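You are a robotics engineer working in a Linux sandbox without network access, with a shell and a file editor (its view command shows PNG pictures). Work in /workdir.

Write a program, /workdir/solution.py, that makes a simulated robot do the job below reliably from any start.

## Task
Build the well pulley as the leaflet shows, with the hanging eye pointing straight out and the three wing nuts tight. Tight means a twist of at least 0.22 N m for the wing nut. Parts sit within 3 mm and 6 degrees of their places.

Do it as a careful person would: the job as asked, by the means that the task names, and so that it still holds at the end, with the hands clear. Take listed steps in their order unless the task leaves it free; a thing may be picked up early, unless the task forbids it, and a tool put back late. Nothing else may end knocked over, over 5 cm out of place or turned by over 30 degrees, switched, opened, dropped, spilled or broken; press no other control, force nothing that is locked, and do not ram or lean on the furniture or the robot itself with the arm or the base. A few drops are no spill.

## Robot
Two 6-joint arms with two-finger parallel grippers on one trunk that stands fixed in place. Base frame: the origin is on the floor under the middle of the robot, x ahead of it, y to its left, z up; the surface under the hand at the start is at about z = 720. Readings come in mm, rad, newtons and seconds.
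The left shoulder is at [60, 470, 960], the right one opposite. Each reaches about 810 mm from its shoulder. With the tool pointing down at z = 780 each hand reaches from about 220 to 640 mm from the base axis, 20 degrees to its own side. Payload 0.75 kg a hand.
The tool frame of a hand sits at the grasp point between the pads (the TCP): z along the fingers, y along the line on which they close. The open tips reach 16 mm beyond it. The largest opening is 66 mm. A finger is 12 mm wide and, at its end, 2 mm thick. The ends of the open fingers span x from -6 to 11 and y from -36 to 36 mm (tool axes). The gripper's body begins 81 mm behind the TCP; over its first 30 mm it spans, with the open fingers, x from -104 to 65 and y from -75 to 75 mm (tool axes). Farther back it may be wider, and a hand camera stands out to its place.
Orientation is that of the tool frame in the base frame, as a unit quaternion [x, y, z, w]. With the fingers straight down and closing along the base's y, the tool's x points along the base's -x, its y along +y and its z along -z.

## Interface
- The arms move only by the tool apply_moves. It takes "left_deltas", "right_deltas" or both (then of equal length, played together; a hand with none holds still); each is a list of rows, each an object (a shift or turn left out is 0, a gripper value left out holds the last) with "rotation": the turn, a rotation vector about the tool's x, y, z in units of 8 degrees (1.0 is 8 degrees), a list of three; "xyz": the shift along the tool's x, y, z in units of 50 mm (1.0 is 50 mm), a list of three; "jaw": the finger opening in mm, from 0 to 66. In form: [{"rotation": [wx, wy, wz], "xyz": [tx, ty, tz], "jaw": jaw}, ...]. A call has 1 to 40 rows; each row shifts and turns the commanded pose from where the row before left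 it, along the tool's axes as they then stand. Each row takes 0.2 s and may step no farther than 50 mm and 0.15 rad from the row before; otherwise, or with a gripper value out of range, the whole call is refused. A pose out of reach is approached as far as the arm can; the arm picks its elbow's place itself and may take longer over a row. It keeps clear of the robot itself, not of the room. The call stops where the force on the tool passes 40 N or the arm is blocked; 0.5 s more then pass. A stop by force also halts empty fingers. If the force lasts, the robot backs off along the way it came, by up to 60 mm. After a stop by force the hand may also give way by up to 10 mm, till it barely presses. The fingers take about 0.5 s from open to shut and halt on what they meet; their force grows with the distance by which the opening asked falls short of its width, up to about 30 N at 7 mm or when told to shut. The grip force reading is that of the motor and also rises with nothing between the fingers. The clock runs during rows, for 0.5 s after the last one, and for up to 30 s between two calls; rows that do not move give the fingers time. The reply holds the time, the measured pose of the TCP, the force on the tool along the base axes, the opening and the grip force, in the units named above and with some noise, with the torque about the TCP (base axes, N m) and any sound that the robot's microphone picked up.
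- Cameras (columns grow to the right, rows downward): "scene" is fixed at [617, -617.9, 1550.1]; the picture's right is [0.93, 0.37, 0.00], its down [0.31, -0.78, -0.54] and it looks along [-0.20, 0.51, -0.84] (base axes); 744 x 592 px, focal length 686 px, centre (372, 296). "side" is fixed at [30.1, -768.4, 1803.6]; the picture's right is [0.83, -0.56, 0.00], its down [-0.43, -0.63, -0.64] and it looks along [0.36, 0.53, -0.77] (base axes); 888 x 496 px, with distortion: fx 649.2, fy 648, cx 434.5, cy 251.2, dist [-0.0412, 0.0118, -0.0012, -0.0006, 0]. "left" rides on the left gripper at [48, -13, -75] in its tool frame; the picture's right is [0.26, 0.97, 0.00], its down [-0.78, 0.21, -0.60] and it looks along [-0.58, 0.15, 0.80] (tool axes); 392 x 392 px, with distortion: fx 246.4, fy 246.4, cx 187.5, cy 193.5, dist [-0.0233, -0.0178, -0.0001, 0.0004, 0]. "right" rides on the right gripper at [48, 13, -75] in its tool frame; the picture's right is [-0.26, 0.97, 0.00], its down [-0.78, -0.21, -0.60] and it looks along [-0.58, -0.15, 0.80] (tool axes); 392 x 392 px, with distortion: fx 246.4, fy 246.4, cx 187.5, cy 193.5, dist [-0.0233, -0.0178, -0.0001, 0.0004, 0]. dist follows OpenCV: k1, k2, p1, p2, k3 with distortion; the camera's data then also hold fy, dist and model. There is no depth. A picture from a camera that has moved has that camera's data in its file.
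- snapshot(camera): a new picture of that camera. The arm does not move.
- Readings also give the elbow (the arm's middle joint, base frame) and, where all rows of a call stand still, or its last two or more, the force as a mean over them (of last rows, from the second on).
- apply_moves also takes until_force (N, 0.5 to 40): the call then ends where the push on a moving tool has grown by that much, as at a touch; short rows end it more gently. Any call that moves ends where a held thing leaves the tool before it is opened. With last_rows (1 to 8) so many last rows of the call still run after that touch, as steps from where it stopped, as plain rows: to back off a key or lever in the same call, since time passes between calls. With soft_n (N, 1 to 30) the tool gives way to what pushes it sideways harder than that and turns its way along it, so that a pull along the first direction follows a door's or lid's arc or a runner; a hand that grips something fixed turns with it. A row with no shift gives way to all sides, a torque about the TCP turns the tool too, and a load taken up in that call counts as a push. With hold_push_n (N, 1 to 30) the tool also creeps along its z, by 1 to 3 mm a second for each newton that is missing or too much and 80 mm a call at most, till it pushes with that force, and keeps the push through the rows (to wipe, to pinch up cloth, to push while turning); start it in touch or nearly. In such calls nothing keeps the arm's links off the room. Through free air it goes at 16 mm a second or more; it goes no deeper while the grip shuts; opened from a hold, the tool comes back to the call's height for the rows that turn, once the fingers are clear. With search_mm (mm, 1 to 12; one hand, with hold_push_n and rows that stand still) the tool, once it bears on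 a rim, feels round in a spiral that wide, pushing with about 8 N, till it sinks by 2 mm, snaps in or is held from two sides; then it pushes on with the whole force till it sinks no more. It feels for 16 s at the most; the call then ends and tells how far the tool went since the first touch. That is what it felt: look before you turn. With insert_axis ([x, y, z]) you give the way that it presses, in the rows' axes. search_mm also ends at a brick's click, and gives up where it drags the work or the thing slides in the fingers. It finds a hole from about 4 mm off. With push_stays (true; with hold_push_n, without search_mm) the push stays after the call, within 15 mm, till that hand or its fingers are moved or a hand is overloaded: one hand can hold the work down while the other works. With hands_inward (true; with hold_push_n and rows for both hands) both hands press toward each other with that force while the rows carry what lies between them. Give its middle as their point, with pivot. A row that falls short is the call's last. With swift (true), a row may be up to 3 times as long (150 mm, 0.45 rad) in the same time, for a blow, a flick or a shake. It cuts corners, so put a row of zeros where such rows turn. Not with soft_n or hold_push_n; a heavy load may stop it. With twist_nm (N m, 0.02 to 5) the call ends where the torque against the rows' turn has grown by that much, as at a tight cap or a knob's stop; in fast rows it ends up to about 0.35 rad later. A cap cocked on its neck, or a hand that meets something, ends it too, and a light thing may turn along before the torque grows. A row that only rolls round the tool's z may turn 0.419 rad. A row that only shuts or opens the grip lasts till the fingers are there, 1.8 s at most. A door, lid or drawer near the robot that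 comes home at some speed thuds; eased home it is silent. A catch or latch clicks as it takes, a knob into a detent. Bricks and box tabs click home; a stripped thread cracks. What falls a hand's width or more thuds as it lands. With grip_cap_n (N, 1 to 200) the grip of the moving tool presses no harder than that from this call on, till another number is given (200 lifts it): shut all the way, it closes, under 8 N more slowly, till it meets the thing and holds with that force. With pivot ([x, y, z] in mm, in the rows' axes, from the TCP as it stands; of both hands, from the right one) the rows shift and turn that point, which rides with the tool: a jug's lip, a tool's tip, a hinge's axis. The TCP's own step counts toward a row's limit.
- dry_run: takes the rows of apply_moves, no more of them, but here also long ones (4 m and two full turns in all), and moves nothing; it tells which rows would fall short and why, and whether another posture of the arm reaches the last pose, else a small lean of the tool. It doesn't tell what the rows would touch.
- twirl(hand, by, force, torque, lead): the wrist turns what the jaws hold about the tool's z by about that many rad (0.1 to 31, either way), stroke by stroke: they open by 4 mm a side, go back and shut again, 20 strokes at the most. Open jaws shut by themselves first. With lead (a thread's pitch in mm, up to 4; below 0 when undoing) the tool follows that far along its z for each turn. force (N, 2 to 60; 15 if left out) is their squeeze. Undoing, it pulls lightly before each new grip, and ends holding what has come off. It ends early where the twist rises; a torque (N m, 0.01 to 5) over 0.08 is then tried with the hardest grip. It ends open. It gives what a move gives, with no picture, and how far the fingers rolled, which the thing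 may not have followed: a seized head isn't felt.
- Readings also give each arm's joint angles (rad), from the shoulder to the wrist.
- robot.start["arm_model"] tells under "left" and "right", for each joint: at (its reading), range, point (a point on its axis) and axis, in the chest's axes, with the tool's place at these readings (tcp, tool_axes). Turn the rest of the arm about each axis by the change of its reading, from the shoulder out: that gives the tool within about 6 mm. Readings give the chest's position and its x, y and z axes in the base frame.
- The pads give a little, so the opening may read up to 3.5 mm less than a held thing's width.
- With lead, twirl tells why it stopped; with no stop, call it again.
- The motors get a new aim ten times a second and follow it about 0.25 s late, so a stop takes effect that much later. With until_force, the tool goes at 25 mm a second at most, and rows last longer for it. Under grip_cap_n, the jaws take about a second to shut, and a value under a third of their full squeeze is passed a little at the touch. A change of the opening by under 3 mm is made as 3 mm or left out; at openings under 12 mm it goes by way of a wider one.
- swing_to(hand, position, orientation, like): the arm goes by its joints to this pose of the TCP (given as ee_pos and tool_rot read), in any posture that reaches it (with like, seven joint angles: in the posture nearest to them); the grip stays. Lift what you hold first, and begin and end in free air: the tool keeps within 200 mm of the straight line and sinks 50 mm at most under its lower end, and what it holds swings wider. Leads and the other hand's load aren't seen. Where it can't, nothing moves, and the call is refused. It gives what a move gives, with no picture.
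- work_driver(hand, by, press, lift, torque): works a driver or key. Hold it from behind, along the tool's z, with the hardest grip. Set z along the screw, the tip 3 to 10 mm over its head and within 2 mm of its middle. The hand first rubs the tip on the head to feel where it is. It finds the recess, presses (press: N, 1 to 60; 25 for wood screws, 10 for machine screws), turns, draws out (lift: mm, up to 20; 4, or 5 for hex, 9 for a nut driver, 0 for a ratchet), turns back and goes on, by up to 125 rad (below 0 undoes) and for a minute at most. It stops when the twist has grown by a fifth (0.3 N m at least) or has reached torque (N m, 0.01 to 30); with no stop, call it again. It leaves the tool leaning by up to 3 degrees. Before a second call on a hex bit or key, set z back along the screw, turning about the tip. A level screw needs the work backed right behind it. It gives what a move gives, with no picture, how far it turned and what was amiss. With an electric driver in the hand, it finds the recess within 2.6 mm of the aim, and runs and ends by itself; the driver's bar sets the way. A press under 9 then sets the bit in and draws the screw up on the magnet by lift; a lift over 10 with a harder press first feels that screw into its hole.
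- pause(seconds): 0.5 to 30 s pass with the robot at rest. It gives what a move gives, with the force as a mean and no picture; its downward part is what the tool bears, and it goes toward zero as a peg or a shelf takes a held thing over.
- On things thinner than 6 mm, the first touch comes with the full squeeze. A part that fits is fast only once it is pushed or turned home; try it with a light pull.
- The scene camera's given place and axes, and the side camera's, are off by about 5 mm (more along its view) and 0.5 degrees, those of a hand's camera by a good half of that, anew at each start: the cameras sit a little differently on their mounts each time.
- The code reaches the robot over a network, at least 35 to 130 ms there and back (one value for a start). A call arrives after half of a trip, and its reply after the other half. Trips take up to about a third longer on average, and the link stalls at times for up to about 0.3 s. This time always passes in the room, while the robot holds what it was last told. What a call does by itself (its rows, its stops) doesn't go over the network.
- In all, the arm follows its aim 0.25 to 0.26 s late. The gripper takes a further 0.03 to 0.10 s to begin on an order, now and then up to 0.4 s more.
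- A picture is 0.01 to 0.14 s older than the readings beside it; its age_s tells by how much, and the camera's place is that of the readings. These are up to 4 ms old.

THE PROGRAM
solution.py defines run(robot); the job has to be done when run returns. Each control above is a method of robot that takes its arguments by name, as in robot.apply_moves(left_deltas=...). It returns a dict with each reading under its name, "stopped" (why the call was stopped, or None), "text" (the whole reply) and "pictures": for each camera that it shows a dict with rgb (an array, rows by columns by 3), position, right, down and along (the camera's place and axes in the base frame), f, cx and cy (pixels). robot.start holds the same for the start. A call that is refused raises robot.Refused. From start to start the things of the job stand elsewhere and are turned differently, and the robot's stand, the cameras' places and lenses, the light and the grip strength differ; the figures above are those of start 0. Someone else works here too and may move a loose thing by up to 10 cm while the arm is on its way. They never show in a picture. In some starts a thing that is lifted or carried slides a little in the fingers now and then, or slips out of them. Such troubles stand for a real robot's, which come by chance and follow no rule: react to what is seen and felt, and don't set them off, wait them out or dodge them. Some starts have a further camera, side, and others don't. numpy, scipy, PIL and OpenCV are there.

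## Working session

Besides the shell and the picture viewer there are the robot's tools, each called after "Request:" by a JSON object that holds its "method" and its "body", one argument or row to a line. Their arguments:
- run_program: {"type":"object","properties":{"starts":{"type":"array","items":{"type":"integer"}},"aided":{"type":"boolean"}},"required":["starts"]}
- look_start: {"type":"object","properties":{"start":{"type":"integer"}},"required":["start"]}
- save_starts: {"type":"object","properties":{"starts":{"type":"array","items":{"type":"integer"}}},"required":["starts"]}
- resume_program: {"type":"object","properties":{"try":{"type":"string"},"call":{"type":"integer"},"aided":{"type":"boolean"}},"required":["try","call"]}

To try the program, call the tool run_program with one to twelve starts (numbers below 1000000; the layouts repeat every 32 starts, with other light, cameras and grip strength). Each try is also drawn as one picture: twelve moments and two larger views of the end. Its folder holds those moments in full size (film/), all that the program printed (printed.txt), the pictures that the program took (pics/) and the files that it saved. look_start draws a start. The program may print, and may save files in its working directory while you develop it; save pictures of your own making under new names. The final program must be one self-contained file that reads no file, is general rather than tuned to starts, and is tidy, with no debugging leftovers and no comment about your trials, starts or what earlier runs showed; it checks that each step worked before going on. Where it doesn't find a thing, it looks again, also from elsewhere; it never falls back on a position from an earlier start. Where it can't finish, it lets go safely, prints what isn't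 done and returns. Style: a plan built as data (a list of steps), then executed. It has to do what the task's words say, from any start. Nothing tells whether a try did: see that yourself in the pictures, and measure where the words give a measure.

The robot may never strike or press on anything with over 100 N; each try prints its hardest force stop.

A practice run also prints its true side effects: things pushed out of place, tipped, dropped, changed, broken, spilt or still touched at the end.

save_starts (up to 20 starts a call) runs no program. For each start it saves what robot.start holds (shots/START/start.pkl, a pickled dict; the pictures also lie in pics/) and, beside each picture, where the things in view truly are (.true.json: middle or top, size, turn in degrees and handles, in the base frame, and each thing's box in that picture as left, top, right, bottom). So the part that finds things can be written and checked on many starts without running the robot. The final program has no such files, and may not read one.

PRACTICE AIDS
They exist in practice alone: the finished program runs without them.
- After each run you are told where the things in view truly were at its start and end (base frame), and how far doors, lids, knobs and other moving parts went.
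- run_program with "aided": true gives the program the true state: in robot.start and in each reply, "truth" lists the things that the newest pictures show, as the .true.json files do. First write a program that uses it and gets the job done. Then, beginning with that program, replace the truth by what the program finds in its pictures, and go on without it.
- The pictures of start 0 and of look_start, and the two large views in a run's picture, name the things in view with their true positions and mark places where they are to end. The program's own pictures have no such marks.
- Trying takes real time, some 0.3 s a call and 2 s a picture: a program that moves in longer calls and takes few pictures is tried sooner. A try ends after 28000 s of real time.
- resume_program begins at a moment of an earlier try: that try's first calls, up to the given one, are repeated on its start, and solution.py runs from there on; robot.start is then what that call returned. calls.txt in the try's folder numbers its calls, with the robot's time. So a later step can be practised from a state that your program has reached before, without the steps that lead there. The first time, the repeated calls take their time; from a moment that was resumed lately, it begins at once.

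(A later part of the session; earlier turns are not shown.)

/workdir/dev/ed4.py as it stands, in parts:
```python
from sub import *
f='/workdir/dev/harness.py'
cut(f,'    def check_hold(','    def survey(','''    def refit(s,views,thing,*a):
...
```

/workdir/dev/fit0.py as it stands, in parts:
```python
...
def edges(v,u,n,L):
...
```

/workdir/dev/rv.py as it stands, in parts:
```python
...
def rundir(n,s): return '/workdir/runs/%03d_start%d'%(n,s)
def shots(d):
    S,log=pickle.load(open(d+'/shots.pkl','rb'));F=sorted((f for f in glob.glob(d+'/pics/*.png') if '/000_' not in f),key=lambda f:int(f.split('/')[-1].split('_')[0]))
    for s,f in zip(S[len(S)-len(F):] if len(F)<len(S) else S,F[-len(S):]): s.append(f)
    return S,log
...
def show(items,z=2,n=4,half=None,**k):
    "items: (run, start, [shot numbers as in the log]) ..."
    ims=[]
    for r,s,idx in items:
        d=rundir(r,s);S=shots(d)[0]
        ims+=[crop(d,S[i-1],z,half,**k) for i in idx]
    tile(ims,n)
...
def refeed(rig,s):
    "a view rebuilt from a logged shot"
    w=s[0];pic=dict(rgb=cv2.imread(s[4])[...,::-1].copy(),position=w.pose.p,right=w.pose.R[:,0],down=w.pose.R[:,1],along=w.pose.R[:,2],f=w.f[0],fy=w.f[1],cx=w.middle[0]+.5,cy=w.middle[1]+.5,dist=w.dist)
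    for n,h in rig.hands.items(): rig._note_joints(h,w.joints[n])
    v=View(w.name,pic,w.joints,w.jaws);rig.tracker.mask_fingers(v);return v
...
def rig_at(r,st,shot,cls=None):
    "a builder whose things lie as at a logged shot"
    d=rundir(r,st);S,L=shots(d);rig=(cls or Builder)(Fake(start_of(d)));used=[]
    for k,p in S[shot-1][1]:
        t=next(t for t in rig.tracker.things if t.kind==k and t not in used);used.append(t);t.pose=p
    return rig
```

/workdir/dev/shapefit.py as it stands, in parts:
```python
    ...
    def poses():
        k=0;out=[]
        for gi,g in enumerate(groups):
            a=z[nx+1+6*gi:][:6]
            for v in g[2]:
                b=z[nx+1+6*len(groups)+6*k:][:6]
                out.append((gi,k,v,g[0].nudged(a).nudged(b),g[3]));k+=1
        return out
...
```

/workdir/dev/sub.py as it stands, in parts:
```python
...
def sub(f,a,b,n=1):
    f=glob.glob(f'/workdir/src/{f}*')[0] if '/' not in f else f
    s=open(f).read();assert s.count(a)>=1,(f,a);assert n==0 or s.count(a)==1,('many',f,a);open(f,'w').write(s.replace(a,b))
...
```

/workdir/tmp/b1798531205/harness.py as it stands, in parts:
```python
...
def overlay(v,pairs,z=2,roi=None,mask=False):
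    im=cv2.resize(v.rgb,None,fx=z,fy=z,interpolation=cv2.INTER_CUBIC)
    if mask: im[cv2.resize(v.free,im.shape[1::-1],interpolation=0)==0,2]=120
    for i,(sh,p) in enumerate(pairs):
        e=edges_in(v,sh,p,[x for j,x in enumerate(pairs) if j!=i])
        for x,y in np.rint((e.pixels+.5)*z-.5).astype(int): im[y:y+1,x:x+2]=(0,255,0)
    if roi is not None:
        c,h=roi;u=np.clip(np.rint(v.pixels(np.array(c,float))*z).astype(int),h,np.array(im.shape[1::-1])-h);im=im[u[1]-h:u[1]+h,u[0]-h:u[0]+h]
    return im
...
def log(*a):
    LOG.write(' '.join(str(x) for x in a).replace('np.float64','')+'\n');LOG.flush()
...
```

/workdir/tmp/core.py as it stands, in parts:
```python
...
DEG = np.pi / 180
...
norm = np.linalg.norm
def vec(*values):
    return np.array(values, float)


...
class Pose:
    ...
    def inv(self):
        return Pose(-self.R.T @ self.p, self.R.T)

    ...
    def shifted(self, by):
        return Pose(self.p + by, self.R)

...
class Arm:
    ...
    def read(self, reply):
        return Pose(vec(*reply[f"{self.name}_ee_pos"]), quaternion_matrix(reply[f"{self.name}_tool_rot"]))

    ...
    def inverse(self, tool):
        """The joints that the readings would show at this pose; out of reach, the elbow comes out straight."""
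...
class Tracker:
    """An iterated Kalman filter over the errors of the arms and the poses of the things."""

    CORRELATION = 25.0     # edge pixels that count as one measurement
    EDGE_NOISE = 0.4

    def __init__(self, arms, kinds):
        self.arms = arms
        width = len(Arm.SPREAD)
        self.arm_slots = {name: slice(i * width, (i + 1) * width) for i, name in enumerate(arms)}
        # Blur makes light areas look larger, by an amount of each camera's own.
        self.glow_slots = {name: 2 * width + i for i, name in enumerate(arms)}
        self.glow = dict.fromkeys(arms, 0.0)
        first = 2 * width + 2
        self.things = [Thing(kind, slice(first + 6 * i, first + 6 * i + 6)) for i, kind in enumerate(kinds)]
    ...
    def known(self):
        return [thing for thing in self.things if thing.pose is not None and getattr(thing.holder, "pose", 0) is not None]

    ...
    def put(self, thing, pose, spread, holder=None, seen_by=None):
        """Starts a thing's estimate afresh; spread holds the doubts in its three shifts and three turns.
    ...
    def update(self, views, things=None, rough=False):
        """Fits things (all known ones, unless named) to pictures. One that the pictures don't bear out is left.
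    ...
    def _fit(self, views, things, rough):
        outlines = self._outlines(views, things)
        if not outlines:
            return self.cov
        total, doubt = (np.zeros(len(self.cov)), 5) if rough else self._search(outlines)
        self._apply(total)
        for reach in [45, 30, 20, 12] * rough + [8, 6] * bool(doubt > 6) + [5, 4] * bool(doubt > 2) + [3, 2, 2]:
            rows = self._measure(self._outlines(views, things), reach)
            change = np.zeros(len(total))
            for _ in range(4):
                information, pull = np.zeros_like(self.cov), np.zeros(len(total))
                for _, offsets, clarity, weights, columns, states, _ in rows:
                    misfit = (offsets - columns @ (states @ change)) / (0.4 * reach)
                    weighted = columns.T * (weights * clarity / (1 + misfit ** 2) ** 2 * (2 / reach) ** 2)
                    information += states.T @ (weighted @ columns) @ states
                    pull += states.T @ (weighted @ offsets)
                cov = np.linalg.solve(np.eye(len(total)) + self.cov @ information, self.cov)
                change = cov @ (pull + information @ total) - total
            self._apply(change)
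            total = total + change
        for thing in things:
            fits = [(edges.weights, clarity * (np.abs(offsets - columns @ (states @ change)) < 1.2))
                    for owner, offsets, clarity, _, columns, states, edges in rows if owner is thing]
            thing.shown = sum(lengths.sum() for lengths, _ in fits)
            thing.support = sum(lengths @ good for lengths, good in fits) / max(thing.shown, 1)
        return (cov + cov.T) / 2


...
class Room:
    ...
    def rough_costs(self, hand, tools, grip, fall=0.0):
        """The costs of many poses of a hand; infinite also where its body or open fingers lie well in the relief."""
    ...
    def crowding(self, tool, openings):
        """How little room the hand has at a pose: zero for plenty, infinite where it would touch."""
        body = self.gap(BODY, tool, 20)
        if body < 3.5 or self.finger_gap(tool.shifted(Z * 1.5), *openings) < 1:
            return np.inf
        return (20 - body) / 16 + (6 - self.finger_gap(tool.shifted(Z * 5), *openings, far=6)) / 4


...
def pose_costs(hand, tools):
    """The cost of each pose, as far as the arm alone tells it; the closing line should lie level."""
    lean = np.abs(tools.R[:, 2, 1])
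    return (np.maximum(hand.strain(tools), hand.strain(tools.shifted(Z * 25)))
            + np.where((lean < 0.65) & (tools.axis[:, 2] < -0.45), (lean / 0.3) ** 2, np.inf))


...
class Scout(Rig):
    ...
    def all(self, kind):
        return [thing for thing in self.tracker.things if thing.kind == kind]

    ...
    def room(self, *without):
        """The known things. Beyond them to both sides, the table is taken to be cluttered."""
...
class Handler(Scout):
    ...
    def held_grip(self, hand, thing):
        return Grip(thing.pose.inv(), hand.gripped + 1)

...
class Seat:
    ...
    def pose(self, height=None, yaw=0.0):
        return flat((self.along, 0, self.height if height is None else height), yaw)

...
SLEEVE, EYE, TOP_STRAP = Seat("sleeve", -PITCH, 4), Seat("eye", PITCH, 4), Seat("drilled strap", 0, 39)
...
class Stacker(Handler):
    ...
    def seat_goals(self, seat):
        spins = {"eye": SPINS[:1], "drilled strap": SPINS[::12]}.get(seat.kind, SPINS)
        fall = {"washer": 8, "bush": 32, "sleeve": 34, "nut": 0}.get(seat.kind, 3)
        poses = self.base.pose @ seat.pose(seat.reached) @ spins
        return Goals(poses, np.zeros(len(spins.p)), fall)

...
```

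```bash
cd /workdir; ls runs | tail -12; ls runs/023_start44; grep -v "lowered left -\?0\.[0-6]" runs/023_start44/log.txt | cut -c1-170 | head -120
```

```text
021_start21
021_start3
021_start4
022_start3
023_start34
023_start35
023_start38
023_start44
023_start49
023_start52
023_start53
023_start68
calls.txt
film
film.png
log.txt
pics
printed.txt
shots.pkl
solution.py
[0|0]  raster 0
[26|12]  look_over
[37|17]    studded strap [514  77 752] y-90 t0 s0.00 TRUE[515  75 753] y-90 t0
[37|17]    drilled strap [460 433 738] y1 t2 s0.00 TRUE[465 430 739] y0 t0
[37|17]    wheel [483 247 742] y13 t9 s0.00 TRUE[486 244 741] y-78 t7
[37|17]    eye [ 530 -215  747] y-88 t5 s0.00 TRUE[ 530 -219  745] y-90 t5
[37|17]    washer [ 460 -245  742] y-7 t0 s0.00 TRUE[ 460 -248  739] y-90 t0
[37|17]    washer [ 460 -187  741] y-8 t0 s0.00 TRUE[ 460 -190  739] y-90 t0
[37|17]    bush [508 -77 730] y2 t88 s0.00 TRUE[510 -79 728] y3 t90
[37|17]    sleeve [ 340 -210  726] y89 t86 s0.00 TRUE[ 340 -211  728] y-94 t90
[37|17]    nut [ 523 -281  729] y149 t85 s0.00 TRUE[ 524 -285  728] y148 t87
[37|17]    nut [ 394 -246  744] y90 t0 s0.00 TRUE[ 393 -248  739] y-90 t0
[37|17]    nut [ 415 -126  738] y-66 t122 s0.00 TRUE[ 415 -128  735] y-64 t117
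[37|17] Done: find the kit. t98 cpu34
[42|19]  inspect studded strap [512  78 752] y-90 t0 s0.87 TRUE[515  75 753] y-90 t0
[42|19]  plan 351 0.1s left cost 0.14 w8 tilt 12 rise 0.0
[63|23]  took w7.3 studded strap [511  79 761] y-89 t0 s0.91 TRUE[514  76 761] y-89 t0
[82|24]  let go studded strap [456  38 752] y-90 t0 s0.83 TRUE[458  35 753] y-91 t0 F-5 handtilt 11
[88|26]  inspect studded strap [456  37 752] y-90 t0 s0.90 TRUE[458  35 753] y-91 t0
[88|26] Done: lay the studded strap on the mat. t190 cpu36
[93|28]  inspect washer [ 459 -244  741] y-7 t1 s0.86 TRUE[ 460 -248  739] y-90 t0
[93|28]  plan 24 0.3s right cost 0.84 w28 tilt 18 rise 0.0
[106|32]  took w26.6 washer [ 458 -243  783] y-112 t1 s0.90 TRUE[ 459 -247  782] y-90 t1
[134|35]   lowered left -0.9 F1 [-0.4  0.3  7.6] y60 t0.4 s0.85
[134|35]  let go washer [455  38 735] y-30 t0 s0.85 TRUE[458  35 734] y-9 t1 F1 handtilt 18
[137|36]  measure True [-0.1  0.1  4.1] y60 t0.1 s0.69 TRUE[457  35 731] y-9 t0
[137|36] Done: put a washer on the middle stud. t266 cpu38
[141|38]  inspect bush [508 -76 729] y1 t88 s0.64 TRUE[510 -79 728] y3 t90
[141|38]  plan 24 0.1s None
[141|38]  rearrange True
[141|38]  plan 2304 0.3s right cost 2.86 w16 tilt 28 rise 0.0
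[160|42]   hold moved 2.5 mm 9 deg s0.91 w14.7
[160|42]  took w14.7 bush [509 -79 767] y-175 t79 s0.91 TRUE[511 -80 768] y2 t90
[171|43]   lowered left 3.1 F10
[172|43]  let go bush [ 502 -154  745] y-105 t7 s0.76 TRUE[ 502 -156  744] y57 t163 F-5 handtilt 45
[178|45]  inspect bush [ 493 -151  743] y-7 t0 s0.69 TRUE[ 494 -154  742] y58 t180
[178|45]  plan 24 0.9s right cost 1.03 w16 tilt 18 rise 0.0
[195|49]  took w14.7 bush [ 492 -152  786] y22 t1 s0.71 TRUE[ 494 -154  785] y58 t179
[199|51]   hold moved 2.5 mm 2 deg s0.85 w14.7
[237|52]  let go bush [454  37 747] y-45 t0 s0.86 TRUE[456  33 747] y-7 t179 F3 handtilt 18
[240|53]  measure True [ 0.2 -0.   7.9] y45 t0.2 s0.88 TRUE[456  34 746] y-7 t180
[240|53] Done: put the bush on the middle stud. t419 cpu45
[246|55]  inspect wheel [482 246 743] y12 t6 s0.82 TRUE[486 244 741] y-78 t7
[246|55]  plan 24 0.1s left cost 0.02 w30 tilt 0 rise 0.0
[264|59]  took w29.4 wheel [478 248 780] y-168 t7 s0.71 TRUE[482 246 779] y-78 t7
[284|62]   lowered left -1.7 F0 [-0.3 -0.7 38.3] y-45 t0.2 s0.78
[297|63]   lowered left -1.8 F-0 [-0.  -0.2 27.2] y-45 t0.2 s0.76
[309|64]  let go wheel [455  33 747] y-135 t0 s0.78 TRUE[458  31 746] y-45 t0 F12 handtilt 6
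[312|65]  measure True [0.5 0.5 8.8] y-45 t0.5 s0.84 TRUE[458  31 746] y-45 t0
[312|65] Done: put the wheel on the bush. t519 cpu49
[317|67]  inspect washer [ 459 -188  740] y-8 t1 s0.85 TRUE[ 460 -190  739] y-90 t0
[317|67]  plan 24 0.3s right cost 0.74 w28 tilt 19 rise 0.0
[330|71]  took w26.6 washer [ 459 -187  786] y-98 t0 s0.81 TRUE[ 461 -190  785] y-90 t0
[352|73]   lowered left 6.3 F11 [-4.9  3.6 55.3] y45 t1.7 s0.83
[353|74]   hold moved 0.7 mm 11 deg s0.86 w26.2
[364|75]   lowered left 7.2 F10 [-1.1  0.2 56.2] y45 t0.4 s0.92
[380|78]   lowered left -0.8 F3 [-0.8  1.1 40.2] y45 t0.4 s0.96
[380|78]  let go washer [454  33 767] y-46 t0 s0.96 TRUE[459  32 766] y-35 t1 F3 handtilt 32
[383|79]  measure True [ 0.1  0.  35.2] y45 t0.2 s0.74 TRUE[459  32 762] y-35 t0
[383|79] Done: put the second washer on the middle stud. t612 cpu52
[387|81]  inspect sleeve [ 339 -210  729] y87 t91 s0.86 TRUE[ 340 -211  728] y-94 t90
[387|81]  plan 24 0.1s None
[387|81]  rearrange True
[387|81]  plan 2808 0.4s right cost 4.12 w16 tilt 32 rise 0.4
[408|85]  took w14.7 sleeve [ 338 -210  773] y-93 t90 s0.97 TRUE[ 340 -211  773] y-94 t90
[420|86]   lowered left 2.8 F10
[421|86]  let go sleeve [557  -4 746] y-15 t7 s0.97 TRUE[559  -7 746] y-78 t173 F-1 handtilt 52
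[439|91]  inspect sleeve None
[439|91]  look_over
[467|101]  inspect sleeve None
[474|103]  inspect sleeve [556 -13 741] y-2 t0 s0.41 TRUE[559 -10 743] y-79 t180
[474|103]  plan 24 0.6s right cost 1.98 w16 tilt 36 rise 0.0
[492|107]   hold moved 3.3 mm 3 deg s0.91 w14.7
[492|107]  took w14.7 sleeve [558  -6 786] y-31 t3 s0.91 TRUE[560  -9 786] y-78 t180
[492|107] TROUBLE  the hand cannot bring the sleeve to its stud as it holds it t864 cpu62
[492|107]  recover
[502|108]   lowered left 2.3 F7
[503|108]  let go sleeve [575 -25 747] y-45 t1 s0.87 TRUE[577 -28 747] y-92 t177 F-1 handtilt 34
[520|115]  inspect sleeve None
[520|115]  look_over
[542|124]  inspect sleeve None
[546|126]  inspect sleeve [584 -39 724] y2 t92 s0.64 TRUE[577 -28 743] y-92 t180
[546|126]  plan 24 0.0s None
[546|126]  rearrange True
[546|126]  plan 2880 0.1s None
[546|126]  plan 960 0.1s None
[546|126]  plan 24 0.1s None
[546|126] TROUBLE  no grip takes the sleeve to its stud t978 cpu69
[546|126]  recover
[558|130]  inspect sleeve [585 -39 727] y-179 t89 s0.62 TRUE[577 -28 743] y-92 t180
[558|130]  plan 24 0.0s None
[558|130]  rearrange True
[558|130]  plan 2880 0.1s None
[558|130]  plan 960 0.1s None
[558|130]  plan 24 0.1s None
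[558|130] TROUBLE  no grip takes the sleeve to its stud t1024 cpu72
[558|130]  recover
[568|134]  inspect sleeve [585 -39 727] y-180 t89 s0.59 TRUE[577 -28 743] y-92 t180
[568|134]  plan 24 0.0s None
[568|134]  rearrange True
[568|134]  plan 2880 0.1s None
[568|134]  plan 960 0.1s None
[568|134]  plan 24 0.0s None
[568|134] TROUBLE  no grip takes the sleeve to its stud t1050 cpu74
[568|134]  recover
[578|138]  inspect sleeve [585 -39 727] y-179 t89 s0.60 TRUE[577 -28 743] y-92 t180
[578|138]  plan 24 0.0s None
[578|138]  rearrange True
[578|138]  plan 2880 0.1s None
[578|138]  plan 960 0.1s None
[578|138]  plan 24 0.1s None
[578|138] TROUBLE  no grip takes the sleeve to its stud t1075 cpu76
[578|138]  recover
[588|142]  inspect sleeve [585 -39 728] y-180 t89 s0.59 TRUE[577 -28 743] y-92 t180
[588|142]  plan 24 0.0s None
[588|142]  rearrange True
[588|142]  plan 2880 0.1s None
[588|142]  plan 960 0.1s None
[588|142]  plan 24 0.1s None
[588|142] TROUBLE  no grip takes the sleeve to its stud t1101 cpu79
```

```bash
cd /workdir/dev; cat > t.py <<'E'
from rv import *
show([(23,44,[87,88,89,90,102,103,125,126])],z=1,n=4)
E
python3 t.py
```

```text
(no output)
```

View /workdir/tmp/a.png

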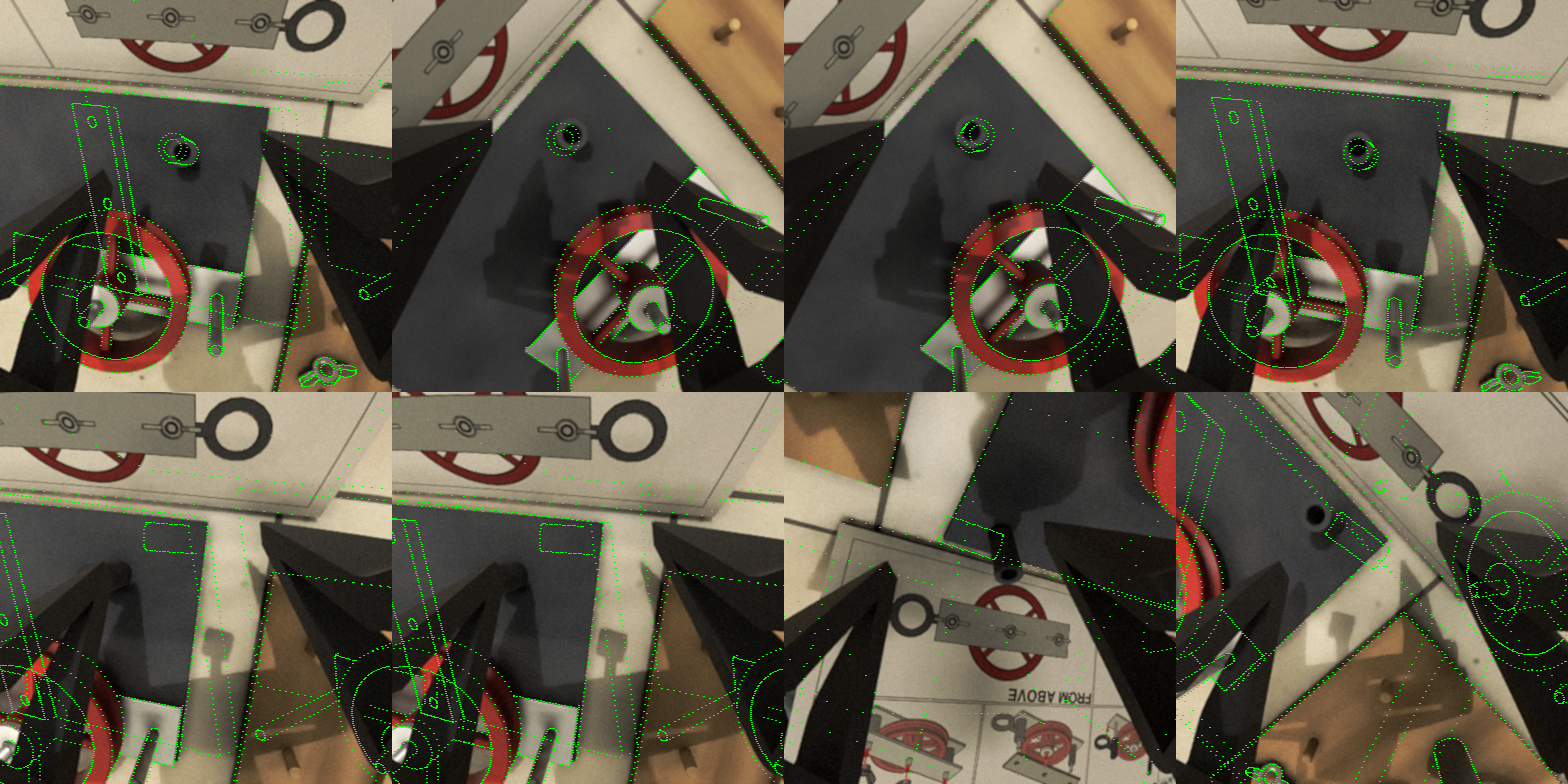

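```bash
cd /workdir/dev; python3 - <<'E'
from sub import *
sub('/workdir/dev/harness.py',"for x,y in np.rint((e.pixels+.5)*z-.5).astype(int): im[y:y+1,x:x+2]=(0,255,0)","for x,y in np.rint((e.pixels+.5)*z-.5).astype(int):\n            if x>=0 and y>=0: im[y:y+1,x:x+2]=(0,255,0)")
E
cat > t.py <<'E'
from rv import *
d=rundir(23,44);S,L=shots(d)
rig=rig_at(23,44,107)
h=rig.right;th=rig.all('sleeve')[0]
tool=S[106][2];th.pose=tool.inv()@th.pose;th.holder=h;h.gripped=14.7
print(th.pose.p,th.pose.R)
g=rig.held_grip(h,th);goals=rig.seat_goals(SLEEVE);room=rig.room()
tools=goals.poses@g.tool
print(pose_costs(h,tools));print(room.rough_costs(h,tools,g,goals.fall))
print([round(room.crowding(tools[i].shifted(Z*34),g.openings),1) for i in range(24)])
print((h.inverse(tools)/DEG).round())
print(rig.base.pose.p)
E
python3 t.py; cd ..; for s in 52 38; do grep -v "lowered left -\?0\.[0-6]" runs/023_start$s/log.txt | cut -c1-170 | grep -n "nut\|TROUBLE" | grep -v "  nut \[" | head -50; done
```

```text
[16.8 -0.7 31.2] [[-0.  -0.8 -0.6]
 [-1.   0.   0. ]
 [-0.   0.6 -0.8]]
[inf inf inf inf inf inf inf inf inf inf inf inf inf inf inf inf inf inf inf inf inf inf inf inf]
[inf inf inf inf inf inf inf inf inf inf inf inf inf inf inf inf inf inf inf inf inf inf inf inf]
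[np.float64(0.2), np.float64(0.3), np.float64(0.4), np.float64(0.2), np.float64(0.3), np.float64(0.4), np.float64(0.2), np.float64(0.3), np.float64(0.4), np.float64(0.2), np.float64(0.2), np.float64(0.3), np.float64(0.4), np.float64(0.3), np.float64(0.4), np.float64(0.2), np.float64(0.3), np.float64(0.3), np.float64(0.2), np.float64(0.2), np.float64(0.3), np.float64(0.4), np.float64(0.3), np.float64(0.2)]
[[  64.   93.    0.  -31.   74.   70.]
 [  62.   93.    0.  -26.   66.   55.]
 [  60.   86.   13.  -20.   53.   40.]
 [  58.   80.   25.  -10.   42.   19.]
 [  55.   80.   27.    5.   41.   -7.]
 [  52.   83.   20.   17.   48.  -30.]
 [  50.   93.    0.   24.   63.  -45.]
 [  48.   93.    0.   30.   71.  -62.]
 [  47.   93.    0.   33.   79.  -76.]
 [  46.   92.    0.   33.   88.  -89.]
 [  47.   92.    0.   33.   96. -101.]
 [  47.   92.    0.   30.  103. -113.]
 [  49.   92.    0.   26.  110. -126.]
 [  50.   92.    0.   20.  115. -139.]
 [  52.   92.    0.   14.  119. -153.]
 [  54.   92.    0.    6.  121. -168.]
 [  56.   92.    0.   -3.  121.  177.]
 [  58.   92.    0.  -11.  120.  162.]
 [  60.   92.    0.  -18.  117.  148.]
 [  62.   92.    0.  -24.  112.  134.]
 [  63.   92.    0.  -29.  106.  121.]
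 [  64.   92.    0.  -32.   98.  109.]
 [  65.   92.    0.  -33.   91.   97.]
 [  65.   92.    0.  -33.   82.   84.]]
[454.8  34.3 725. ]
82:[535|115]  inspect nut [ 331 -155  729] y57 t86 s0.72 TRUE[ 330 -151  728] y58 t87
88:[552|119]  took w38.8 nut [ 330 -156  771] y-123 t85 s0.85 TRUE[ 329 -151  771] y57 t85
90:[563|120]  let go nut [ 481 -293  743] y45 t30 s0.87 TRUE[ 482 -287  743] y-135 t26 F1 handtilt 60
91:[569|122]  inspect nut [ 487 -298  739] y45 t0 s0.81 TRUE[ 487 -292  739] y-134 t0
93:[587|126]  took w38.8 nut [ 489 -298  783] y-135 t1 s0.82 TRUE[ 489 -292  782] y-135 t0
95:[600|129]  let go nut [ 411 -109  785] y45 t1 s0.77 TRUE[ 410 -104  785] y45 t0 F15 handtilt 1
114:[710|151] Done: tighten a wing nut over the eye. t1156 cpu77
115:[714|153]  inspect nut [ 455 -355  728] y-90 t93 s0.77 TRUE[ 456 -349  728] y-90 t90
121:[714|153] TROUBLE  no grip takes the nut to its stud t1168 cpu80
123:[723|157]  inspect nut [ 356 -323  735] y56 t117 s0.79 TRUE[ 357 -319  735] y56 t117
128:[747|161]  took w38.8 nut [ 359 -322  781] y-123 t117 s0.77 TRUE[ 360 -317  781] y57 t117
130:[757|162]  let go nut [ 500 -292  742] y15 t30 s0.80 TRUE[ 501 -286  742] y-164 t30 F-3 handtilt 49
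131:[763|164]  inspect nut [ 501 -302  739] y11 t0 s0.83 TRUE[ 501 -295  739] y-169 t0
133:[778|168]  took w38.8 nut [ 500 -304  783] y11 t0 s0.91 TRUE[ 500 -297  782] y-169 t1
135:[790|171]  let go nut [414 -33 786] y43 t3 s0.76 TRUE[412 -28 786] y-136 t3 F6 handtilt 1
154:[906|193] Done: tighten a wing nut over the wheel. t1469 cpu90
155:[910|195]  inspect nut [ 455 -355  725] y-91 t93 s0.63 TRUE[ 456 -349  728] y-90 t90
161:[910|195] TROUBLE  no grip takes the nut to its stud t1479 cpu93
163:[921|199]  inspect nut [ 454 -355  728] y-90 t89 s0.75 TRUE[ 456 -349  728] y-90 t90
169:[921|199] TROUBLE  no grip takes the nut to its stud t1521 cpu97
171:[932|203]  inspect nut [ 455 -355  728] y-90 t90 s0.75 TRUE[ 456 -349  728] y-90 t90
177:[932|203] TROUBLE  no grip takes the nut to its stud t1562 cpu101
179:[943|207]  inspect nut [ 455 -355  728] y-90 t89 s0.76 TRUE[ 456 -349  728] y-90 t90
185:[963|210] TROUBLE  the fingers shut to 0.0 mm on the nut t1628 cpu105
187:[972|214]  inspect nut [ 467 -344  728] y-133 t92 s0.71 TRUE[ 468 -338  728] y-133 t89
193:[972|214] TROUBLE  no grip takes the nut to its stud t1656 cpu110
195:[981|218]  inspect nut [ 467 -344  727] y-133 t89 s0.77 TRUE[ 468 -338  728] y-133 t89
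201:[981|218] TROUBLE  no grip takes the nut to its stud t1683 cpu114
203:[990|222]  inspect nut [ 467 -344  728] y-133 t93 s0.70 TRUE[ 468 -338  728] y-133 t89
209:[990|222] TROUBLE  no grip takes the nut to its stud t1714 cpu118
211:[992|222] Not done: tighten a wing nut over the sleeve; check the pulley. t1726 cpu118
82:[477|106]  inspect nut [ 326 -410  740] y93 t0 s0.75 TRUE[ 329 -405  739] y-87 t0
84:[495|110]  took w39.0 nut [ 327 -411  785] y-87 t1 s0.81 TRUE[ 329 -407  785] y-87 t1
86:[506|113]  let go nut [ 443 -167  786] y29 t0 s0.81 TRUE[ 443 -162  786] y30 t0 F12 handtilt 6
105:[618|135] Done: tighten a wing nut over the eye. t976 cpu68
106:[622|137]  inspect nut [ 324 -351  739] y93 t0 s0.79 TRUE[ 325 -348  739] y-87 t0
108:[637|141]  took w39.0 nut [ 325 -353  786] y-88 t1 s0.83 TRUE[ 327 -349  785] y-87 t0
110:[654|144]  let go nut [447 -91 784] y42 t0 s0.73 TRUE[446 -87 786] y43 t0 F6 handtilt 5
129:[781|166] Done: tighten a wing nut over the wheel. t1215 cpu76
130:[785|168]  inspect nut [ 302 -253  728] y-85 t89 s0.79 TRUE[ 303 -250  728] y-84 t89
136:[785|168] TROUBLE  no grip takes the nut to its stud t1229 cpu78
138:[794|172]  inspect nut [ 302 -254  728] y-85 t89 s0.77 TRUE[ 303 -250  728] y-84 t89
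144:[794|172] TROUBLE  no grip takes the nut to its stud t1251 cpu82
146:[803|176]  inspect nut [ 302 -254  728] y-85 t90 s0.78 TRUE[ 303 -250  728] y-84 t89
152:[803|176] TROUBLE  no grip takes the nut to its stud t1280 cpu87
154:[812|180]  inspect nut [ 302 -254  728] y-85 t89 s0.80 TRUE[ 303 -250  728] y-84 t89
160:[812|180] TROUBLE  no grip takes the nut to its stud t1310 cpu90
162:[821|184]  inspect nut [ 302 -254  728] y-85 t89 s0.79 TRUE[ 303 -250  728] y-84 t89
168:[821|184] TROUBLE  no grip takes the nut to its stud t1340 cpu94
170:[830|188]  inspect nut [ 302 -253  728] y-85 t90 s0.78 TRUE[ 303 -250  728] y-84 t89
176:[830|188] TROUBLE  no grip takes the nut to its stud t1369 cpu98
178:[839|192]  inspect nut [ 302 -254  728] y-85 t90 s0.76 TRUE[ 303 -250  728] y-84 t89
184:[839|192] TROUBLE  no grip takes the nut to its stud t1398 cpu102
186:[841|192] Not done: tighten a wing nut over the sleeve; check the pulley. t1408 cpu102
```

```bash
cd /workdir/dev; cat > t.py <<'E'
from rv import *
show([(23,52,[152,153,209,210]),(23,38,[167,168,171,172])],z=2,n=4,half=190,kind='nut')
E
python3 t.py; grep -n "" ../runs/023_start52/log.txt | sed -n '/714|153/,/972|214/p' | cut -c1-150 | grep -v "  nut \[" | head -12;  grep -n "" ../runs/023_start52/log.txt | sed -n '/943|207/,/972|214/p' | cut -c1-150 
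```

```text
127:[714|153]  inspect nut [ 455 -355  728] y-90 t93 s0.77 TRUE[ 456 -349  728] y-90 t90
128:[714|153]  plan 24 0.0s None
129:[714|153]  rearrange True
130:[714|153]  plan 5208 0.1s None
131:[714|153]  plan 744 0.1s None
132:[714|153]  plan 24 0.0s None
133:[714|153] TROUBLE  no grip takes the nut to its stud t1168 cpu80
134:[714|153]  recover
135:[723|157]  inspect nut [ 356 -323  735] y56 t117 s0.79 TRUE[ 357 -319  735] y56 t117
136:[723|157]  plan 24 0.0s None
137:[723|157]  rearrange True
138:[723|157]  plan 7560 0.4s right cost 4.47 w39 tilt 39 rise 2.9
191:[943|207]  inspect nut [ 455 -355  728] y-90 t89 s0.76 TRUE[ 456 -349  728] y-90 t90
192:[943|207]  plan 24 0.0s None
193:[943|207]  rearrange True
194:[943|207]  plan 7392 0.3s right cost 5.91 w39 tilt 19 rise 4.5
195:[943|207]  plan 1056 0.0s None
196:[959|209]   lowered left 2.4 F16
197:[963|210] TROUBLE  the fingers shut to 0.0 mm on the nut t1628 cpu105
198:[963|210]  recover
199:[972|214]  inspect nut [ 467 -344  728] y-133 t92 s0.71 TRUE[ 468 -338  728] y-133 t89
```

View /workdir/tmp/a.png

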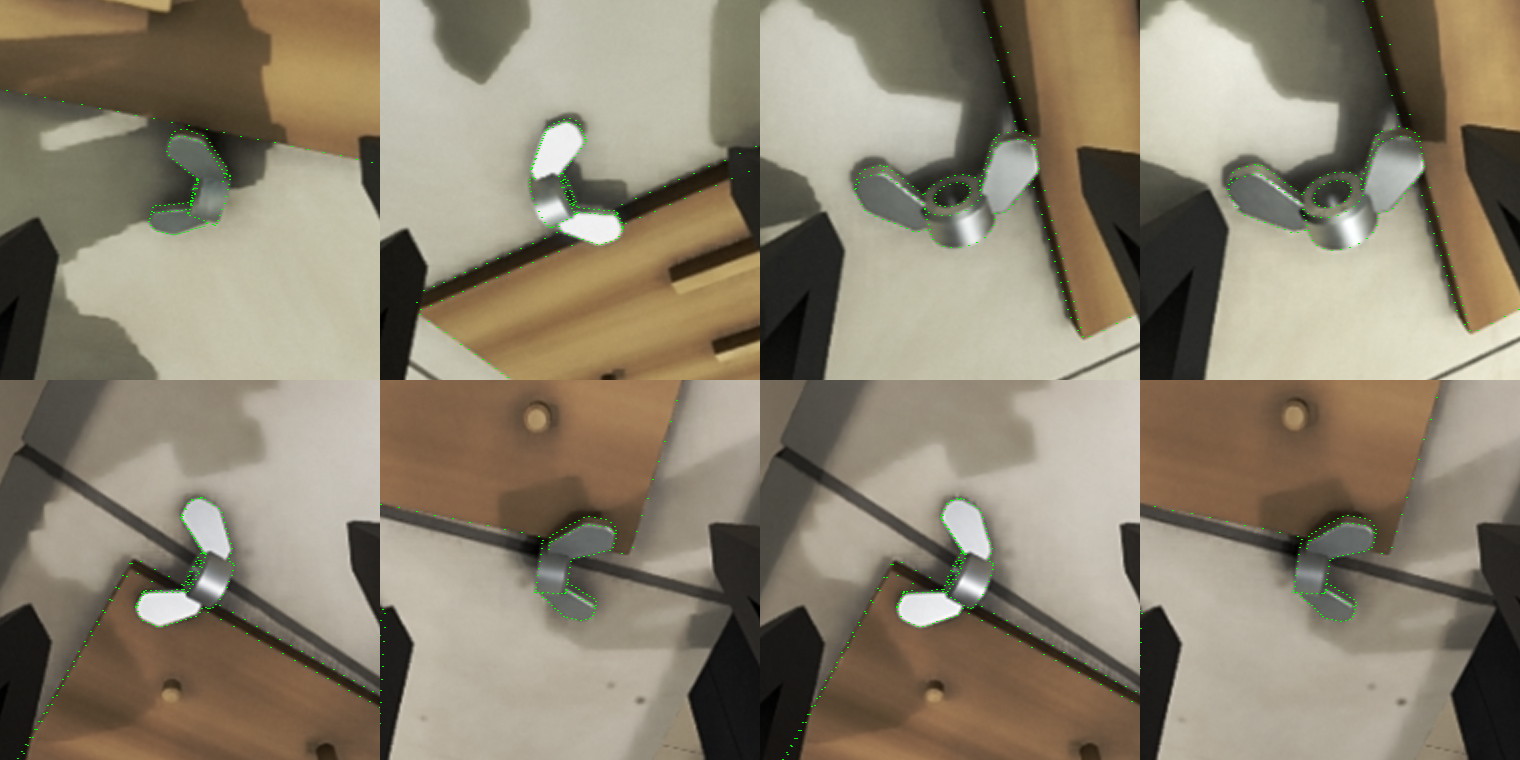

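```bash
cd /workdir/dev; cat > t.py <<'E'
from rv import *
import re
for r,st in [(23,s) for s in (53,68,35,44,52,34,38,49)]:
    d=rundir(r,st);S,L=shots(d);lines=open(d+'/log.txt').read().split('\n')
    took=None
    for l in lines:
        m=re.match(r'\[(\d+)\|(\d+)\]\s+(took|let go|lowered|TROUBLE)(.*)',l)
        if not m: continue
        n=int(m[2])
        if m[3]=='took': took=n;kind=re.match(r' w[\d.]+ ([a-z ]+) \[',m[4])[1];low=[]
        elif m[3]=='lowered' and took: low.append((n,m[4][5:]))
        elif took:
            if kind=='washer':
                out=[]
                for i in range(took-1,n+1):
                    v,pairs,tool=S[i-1][:3]
                    p=min((tool.inv()@p for k,p in pairs if k==kind),key=lambda p:norm(p.p))
                    c=p.out(SHAPES[kind].centre);s=tool.inv()@v.pose
                    out.append('%.1f'%norm(c-s.p))
                print(st,kind,took,' '.join(out),'|',low[:3])
            took=None
E
python3 t.py | cut -c1-260
```

```text
53 washer 32 104.7 105.1 105.3 105.4 105.4 105.4 105.3 | [(34, ' 5.8 F10 [-0.6  0.5 54.8] y-0 t0.3 s0.67'), (36, ' 0.0 F2 [-0.5  0.2 49. ] y-0 t0.1 s0.66'), (37, ' 0.3 F4 [-0.2  0.5  7.3] y-0 t0.3 s0.68')]
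53 washer 82 103.6 103.5 102.5 101.8 101.6 101.4 101.4 101.3 106.5 | [(84, ' 8.3 F14 [-0.5  0.7 57.3] y75 t0.3 s0.71'), (86, ' 8.5 F9 [-0.2  0.6 57.5] y75 t0.3 s0.83'), (88, ' 0.3 F1 [ 1.1 -0.2 49.4] y75 t0.3 s0.78')]
68 washer 32 104.0 104.4 104.5 104.5 104.4 | [(34, ' 0.2 F2 [-0.4  0.2 49.2] y45 t0.0 s0.91'), (35, ' -1.5 F1 [-0.  -0.1  8.5] y45 t0.1 s0.88')]
68 washer 71 104.0 104.4 104.3 104.1 99.8 | [(73, ' -4.4 F5 [-0.6  0.8 44.6] y45 t0.3 s0.90'), (74, ' 52.3 F-0 [  98.8 -101.    93. ] y45 t34.0 s0.64')]
35 washer 25 101.6 101.5 101.7 101.7 101.8 | [(27, ' -0.7 F2 [ 0.2 -0.1 48.3] y75 t0.1 s0.64'), (28, ' -0.3 F2 [-0.1 -0.3  8.2] y75 t0.2 s0.55')]
35 washer 57 102.0 102.2 102.0 101.6 101.5 | [(59, ' 0.2 F2 [-0.1 -0.3 49.2] y90 t0.2 s0.84'), (60, ' 0.2 F3 [ 0.2 -0.5 39.7] y90 t0.2 s0.74')]
44 washer 32 99.7 100.3 100.2 100.4 100.4 | [(34, ' -0.3 F3 [-0.1  0.8 48.7] y60 t0.1 s0.91'), (35, ' -0.9 F1 [-0.4  0.3  7.6] y60 t0.4 s0.85')]
44 washer 71 99.4 99.4 99.3 99.4 98.7 98.6 98.5 98.4 98.4 | [(73, ' 6.3 F11 [-4.9  3.6 55.3] y45 t1.7 s0.83'), (75, ' 7.2 F10 [-1.1  0.2 56.2] y45 t0.4 s0.92'), (77, ' -0.2 F2 [ 1.2 -0.1 48.8] y45 t0.3 s0.94')]
52 washer 32 97.9 98.0 98.0 97.9 97.9 | [(34, ' -0.3 F2 [ 0.1  0.1 48.7] y120 t0.1 s0.87'), (35, ' 0.5 F3 [ 0.4 -0.1  7.5] y120 t0.1 s0.77')]
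52 washer 68 97.8 98.0 97.8 97.4 97.1 96.8 96.9 | [(70, ' 6.9 F8 [-2.   0.4 55.9] y105 t0.4 s0.87'), (72, ' -1.5 F1 [ 0.5 -0.8 47.5] y105 t0.1 s0.89'), (73, ' -0.7 F3 [ 0.6 -0.8 37.3] y105 t0.2 s0.79')]
34 washer 46 99.2 99.0 99.0 99.1 99.1 | [(48, ' -0.8 F2 [ 1.1 -0.4 48.2] y45 t0.4 s0.91'), (49, ' -0.8 F5 [-0.5  0.6  7.7] y45 t0.2 s0.83')]
34 washer 85 99.1 99.0 98.8 98.7 98.5 98.5 98.3 98.2 97.9 98.0 95.9 | [(87, ' 5.8 F10 [-0.4  0.1 54.8] y45 t0.2 s0.95'), (89, ' 6.4 F8 [-0.5 -0.1 55.4] y45 t0.1 s0.86'), (91, ' 7.1 F6 [-0.3  0.  56.1] y45 t0.2 s0.91')]
38 washer 25 99.4 100.0 101.5 101.5 101.4 | [(27, ' -2.6 F-2 [ 0.7 -1.3 46.4] y120 t0.2 s0.83'), (28, ' -0.0 F5 [0.  0.3 8.5] y120 t0.2 s0.93')]
38 washer 61 97.8 97.8 97.6 97.4 97.4 | [(63, ' 0.5 F3 [-0.2 -0.4 49.5] y105 t0.1 s0.84'), (64, ' -0.4 F2 [-0.2 -0.3 37.6] y105 t0.1 s0.77')]
49 washer 32 101.1 101.7 101.8 101.8 101.6 | [(34, ' -0.5 F2 [ 0.9 -0.4 48.5] y45 t0.0 s0.81'), (35, ' 0.2 F-3 [-0.9  0.6  7.2] y45 t0.1 s0.77')]
49 washer 94 99.8 99.8 99.4 | []
49 washer 104 100.6 100.2 101.1 100.9 100.6 | [(106, ' 0.4 F1 [ 0.5  0.  49.4] y45 t0.4 s0.84'), (107, ' -0.6 F2 [ 0.4 -0.3 38.9] y45 t0.3 s0.88')]
```

```bash
cd /workdir/dev; cp -r ../src ../tmp/src_023; python3 - <<'E'
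from sub import *
sub('p3','''    EDGE_NOISE = 0.4
''','''    EDGE_NOISE = 0.4
    SWELL = 1.0            # by how many pixels a thing may look too large or too small, as its background has it
''')
sub('p3','''                for _, offsets, clarity, weights, columns, states, _ in rows:
                    misfit = (offsets - columns @ (states @ change)) / (0.4 * reach)
                    weighted = columns.T * (weights * clarity / (1 + misfit ** 2) ** 2 * (2 / reach) ** 2)
''','''                for _, offsets, clarity, weights, columns, states, edges in rows:
                    misfit = (offsets - columns @ (states @ change)) / (0.4 * reach)
                    trust = weights * clarity / (1 + misfit ** 2) ** 2 * (2 / reach) ** 2
                    weighted, outer = columns.T * trust, trust * edges.outer
                    weighted -= np.outer(outer @ columns, outer) / (outer.sum() + self.SWELL ** -2)
''')
E
cat ../src/p*.py > ../tmp/core.py
cat > t.py <<'E'
from rv import *
import re,collections
res=collections.defaultdict(list)
for r,st in [(23,s) for s in (53,68,35,44,52,34,38,49)]:
    d=rundir(r,st);S,L=shots(d)
    for l in open(d+'/log.txt'):
        m=re.match(r'\[(\d+)\|(\d+)\]\s+inspect ([a-z ]+) \[ *(-?\d+) +(-?\d+) +(\d+)\].* s([\d.]+) TRUE\[ *(-?\d+) +(-?\d+) +(\d+)\]',l)
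        if not m or m[3] not in('washer','nut','bush','sleeve','eye','wheel','drilled strap') or float(m[7])<.6: continue
        n=int(m[2]);c=vec(*map(int,m.groups()[3:6]));z=int(m[10])
        if len(res[m[3]])>22: continue
        out=[]
        for sw in (1e-3,1.0):
            rig=rig_at(r,st,n+1 if n<len(S) else n);T=rig.tracker;T.SWELL=sw
            try: th=min((t for t in T.known() if t.kind==m[3]),key=lambda t:norm(t.pose.out(t.shape.centre)-c))
            except ValueError: break
            views=[refeed(rig,S[i]) for i in (n-2,n-1)]
            P={id(v):S[i][0].pose for v,i in zip(views,(n-2,n-1))}
            T.cov*=0;T.put(th,th.pose,(2,2,2,.02,.02,.05));T.cov[56,56]=T.cov[57,57]=0
            old=T.aim
            def aim(v,old=old,P=P): t=old(v);v.pose=P[id(v)];return t
            T.aim=aim
            T.update(views,[th]);out.append(th.pose.out(th.shape.centre)[2]-z)
        if len(out)==2: res[m[3]].append(out)
for k,v in res.items(): print(k,len(v),np.mean(v,0).round(2),np.std(v,0).round(2))
E
python3 t.py
```

```text
washer 21 [1.9 1.6] [3.2 3.3]
bush 12 [0.  0.3] [0.5 0.7]
wheel 11 [1.2 1.1] [0.7 0.7]
sleeve 11 [-6.2 -5.9] [8.  8.1]
eye 3 [-0.3  0.2] [0.6 0.3]
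drilled strap 3 [1.2 1.3] [0.2 0.2]
nut 23 [-0.2 -0.2] [0.8 0.7]
```

```bash
cd /workdir/dev; sed -i "s/('washer','nut','bush','sleeve','eye','wheel','drilled strap')/('washer',)/; s/^for k,v in res.items.*/print(np.round(res['washer'],1).T)/" t.py; python3 t.py; grep -h "inspect washer" ../runs/023_*/log.txt | cut -c1-110 | head -24; grep -A12 '"nylon washer' ../shots/21/pics/000_right.true.json | head -40
```

```text
[[ 1.2  1.8  0.9  0.7  0.9  1.3  1.9  1.5  1.   1.3  0.3  0.4  2.3  2.   2.1 16.2  0.8  0.9  1.3  0.9  0.4]
 [ 0.9  1.3  0.6  0.4  0.6  0.9  1.6  1.2  0.6  0.7  0.   0.1  2.7  1.8  1.8 16.2  0.3  0.4  1.2  0.6  0.2]]
[147|42]  inspect washer [ 503 -353  740] y-0 t0 s0.98 TRUE[ 510 -348  739] y-90 t0
[364|81]  inspect washer [ 503 -294  739] y-8 t0 s0.93 TRUE[ 509 -291  739] y-90 t0
[451|104]  inspect washer None
[474|114]  inspect washer None
[484|119]  inspect washer None
[489|121]  inspect washer [511 -33 732] y-5 t0 s0.67 TRUE[514 -30 731] y-32 t0
[494|123]  inspect washer None
[518|133]  inspect washer None
[530|138]  inspect washer None
[541|143]  inspect washer None
[552|148]  inspect washer None
[552|148]  inspect washer None
[562|153]  inspect washer None
[599|170]  inspect washer None
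[613|175]  inspect washer None
[624|180]  inspect washer None
[629|182]  inspect washer [511 -32 733] y-5 t0 s0.75 TRUE[514 -30 731] y-32 t0
[636|184]  inspect washer None
[661|194]  inspect washer None
[672|199]  inspect washer None
[710|216]  inspect washer None
[720|221]  inspect washer None
[731|226]  inspect washer None
[731|226]  inspect washer None
{"time_s": 0.0, "things": [{"name": "studded strap", "centre": [465.0, -25.0, 753.0], "size": [180.0, 44.0, 55.0], "yaw": -90.0, "tilt": 0, "foot_top_z": [725.0, 780.0], "box": [363, 34, 401, 75]}, {"name": "nylon washer", "centre": [410.0, -290.0, 739.0], "size": [28.0, 28.0, 4.0], "yaw": -90.0, "tilt": 0, "foot_top_z": [737.0, 741.0], "box": [242, 42, 263, 64]}, {"name": "nylon washer", "centre": [410.0, -348.0, 739.0], "size": [28.0, 28.0, 4.0], "yaw": -90.0, "tilt": 0, "foot_top_z": [737.0, 741.0], "box": [204, 54, 223, 75]}, {"name": "brass bush", "centre": [504.0, -192.0, 733.0], "size": [16.0, 16.0, 27.0], "yaw": 145.0, "tilt": 0, "foot_top_z": [720.0, 747.0], "box": [313, 91, 329, 105]}, {"name": "pulley wheel", "centre": [426.0, 184.0, 742.0], "size": [112.0, 112.0, 26.0], "yaw": 115.0, "tilt": 1, "foot_top_z": [727.0, 757.0]}, {"name": "spacer sleeve", "centre": [418.0, -208.0, 747.0], "size": [16.0, 16.0, 35.0], "yaw": 124.0, "tilt": 0, "foot_top_z": [729.0, 764.0], "box": [301, 36, 324, 50]}, {"name": "hanging eye", "centre": [480.0, -319.0, 745.0], "size": [78.0, 48.0, 35.0], "yaw": -90.0, "tilt": 5, "foot_top_z": [724.0, 766.0], "box": [218, 92, 269, 123]}, {"name": "drilled strap", "centre": [430.0, 329.0, 739.0], "size": [180.0, 44.0, 4.0], "yaw": 0.0, "tilt": 0, "foot_top_z": [737.0, 741.0]}, {"name": "wing nut", "centre": [343.0, -232.0, 739.0], "size": [40.0, 16.0, 20.0], "yaw": -90.0, "tilt": 0, "foot_top_z":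 [729.0, 749.0], "box": [273, -21, 307, -6]}, {"name": "wing nut", "centre": [370.0, -356.0, 735.0], "size": [40.0, 16.0, 20.0], "yaw": 85.0, "tilt": 117, "foot_top_z": [723.0, 747.0], "box": [188, 26, 216, 46]}, {"name": "wing nut", "centre": [462.0, -401.0, 726.0], "size": [40.0, 16.0, 20.0], "yaw": 44.0, "tilt": 117, "foot_top_z": [714.0, 738.0], "box": [175, 99, 198, 117]}, {"name": "rubber work mat", "centre": [465.0, -25.0, 722.0], "size": [270.0, 160.0, 5.0], "yaw": -90.0, "tilt": 0, "foot_top_z": [720.0, 725.0], "box": [330, -12, 403, 117]}, {"name": "wheel board", "centre": [430.0, 259.0, 729.0], "size": [220.0, 210.0, 19.0], "yaw": -90.0, "tilt": 0, "foot_top_z": [720.0, 739.0]}, {"name": "small parts board", "centre": [415.0, -290.0, 732.0], "size": [180.0, 210.0, 25.0], "yaw": -90.0, "tilt": 0, "foot_top_z": [720.0, 745.0], "box": [172, -23, 314, 137]}, {"name": "leaflet", "centre": [650.0, -10.0, 853.0], "size": [420.0, 193.0, 265.0], "yaw": -90.0, "tilt": 0, "foot_top_z": [720.0, 985.0], "box": [308, 101, 404, 246]}, {"name": "blue t-shirt", "centre": [463.0, -656.0, 765.0], "corners": [[544.0, -561.0, 725.0], [418.0, -538.0, 730.0], [376.0, -741.0, 788.0], [558.0, -759.0, 735.0]], "top_z": 861.0, "own_corners": [[563.0, -700.0, 722.0], [530.0, -681.0, 721.0], [560.0, -616.0, 750.0], [560.0, -631.0, 724.0]], "lies_open": 0.12, "neck": [405.0, -634.0, 798.0], "box": [-29, 82, 120, 211]}]}
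```

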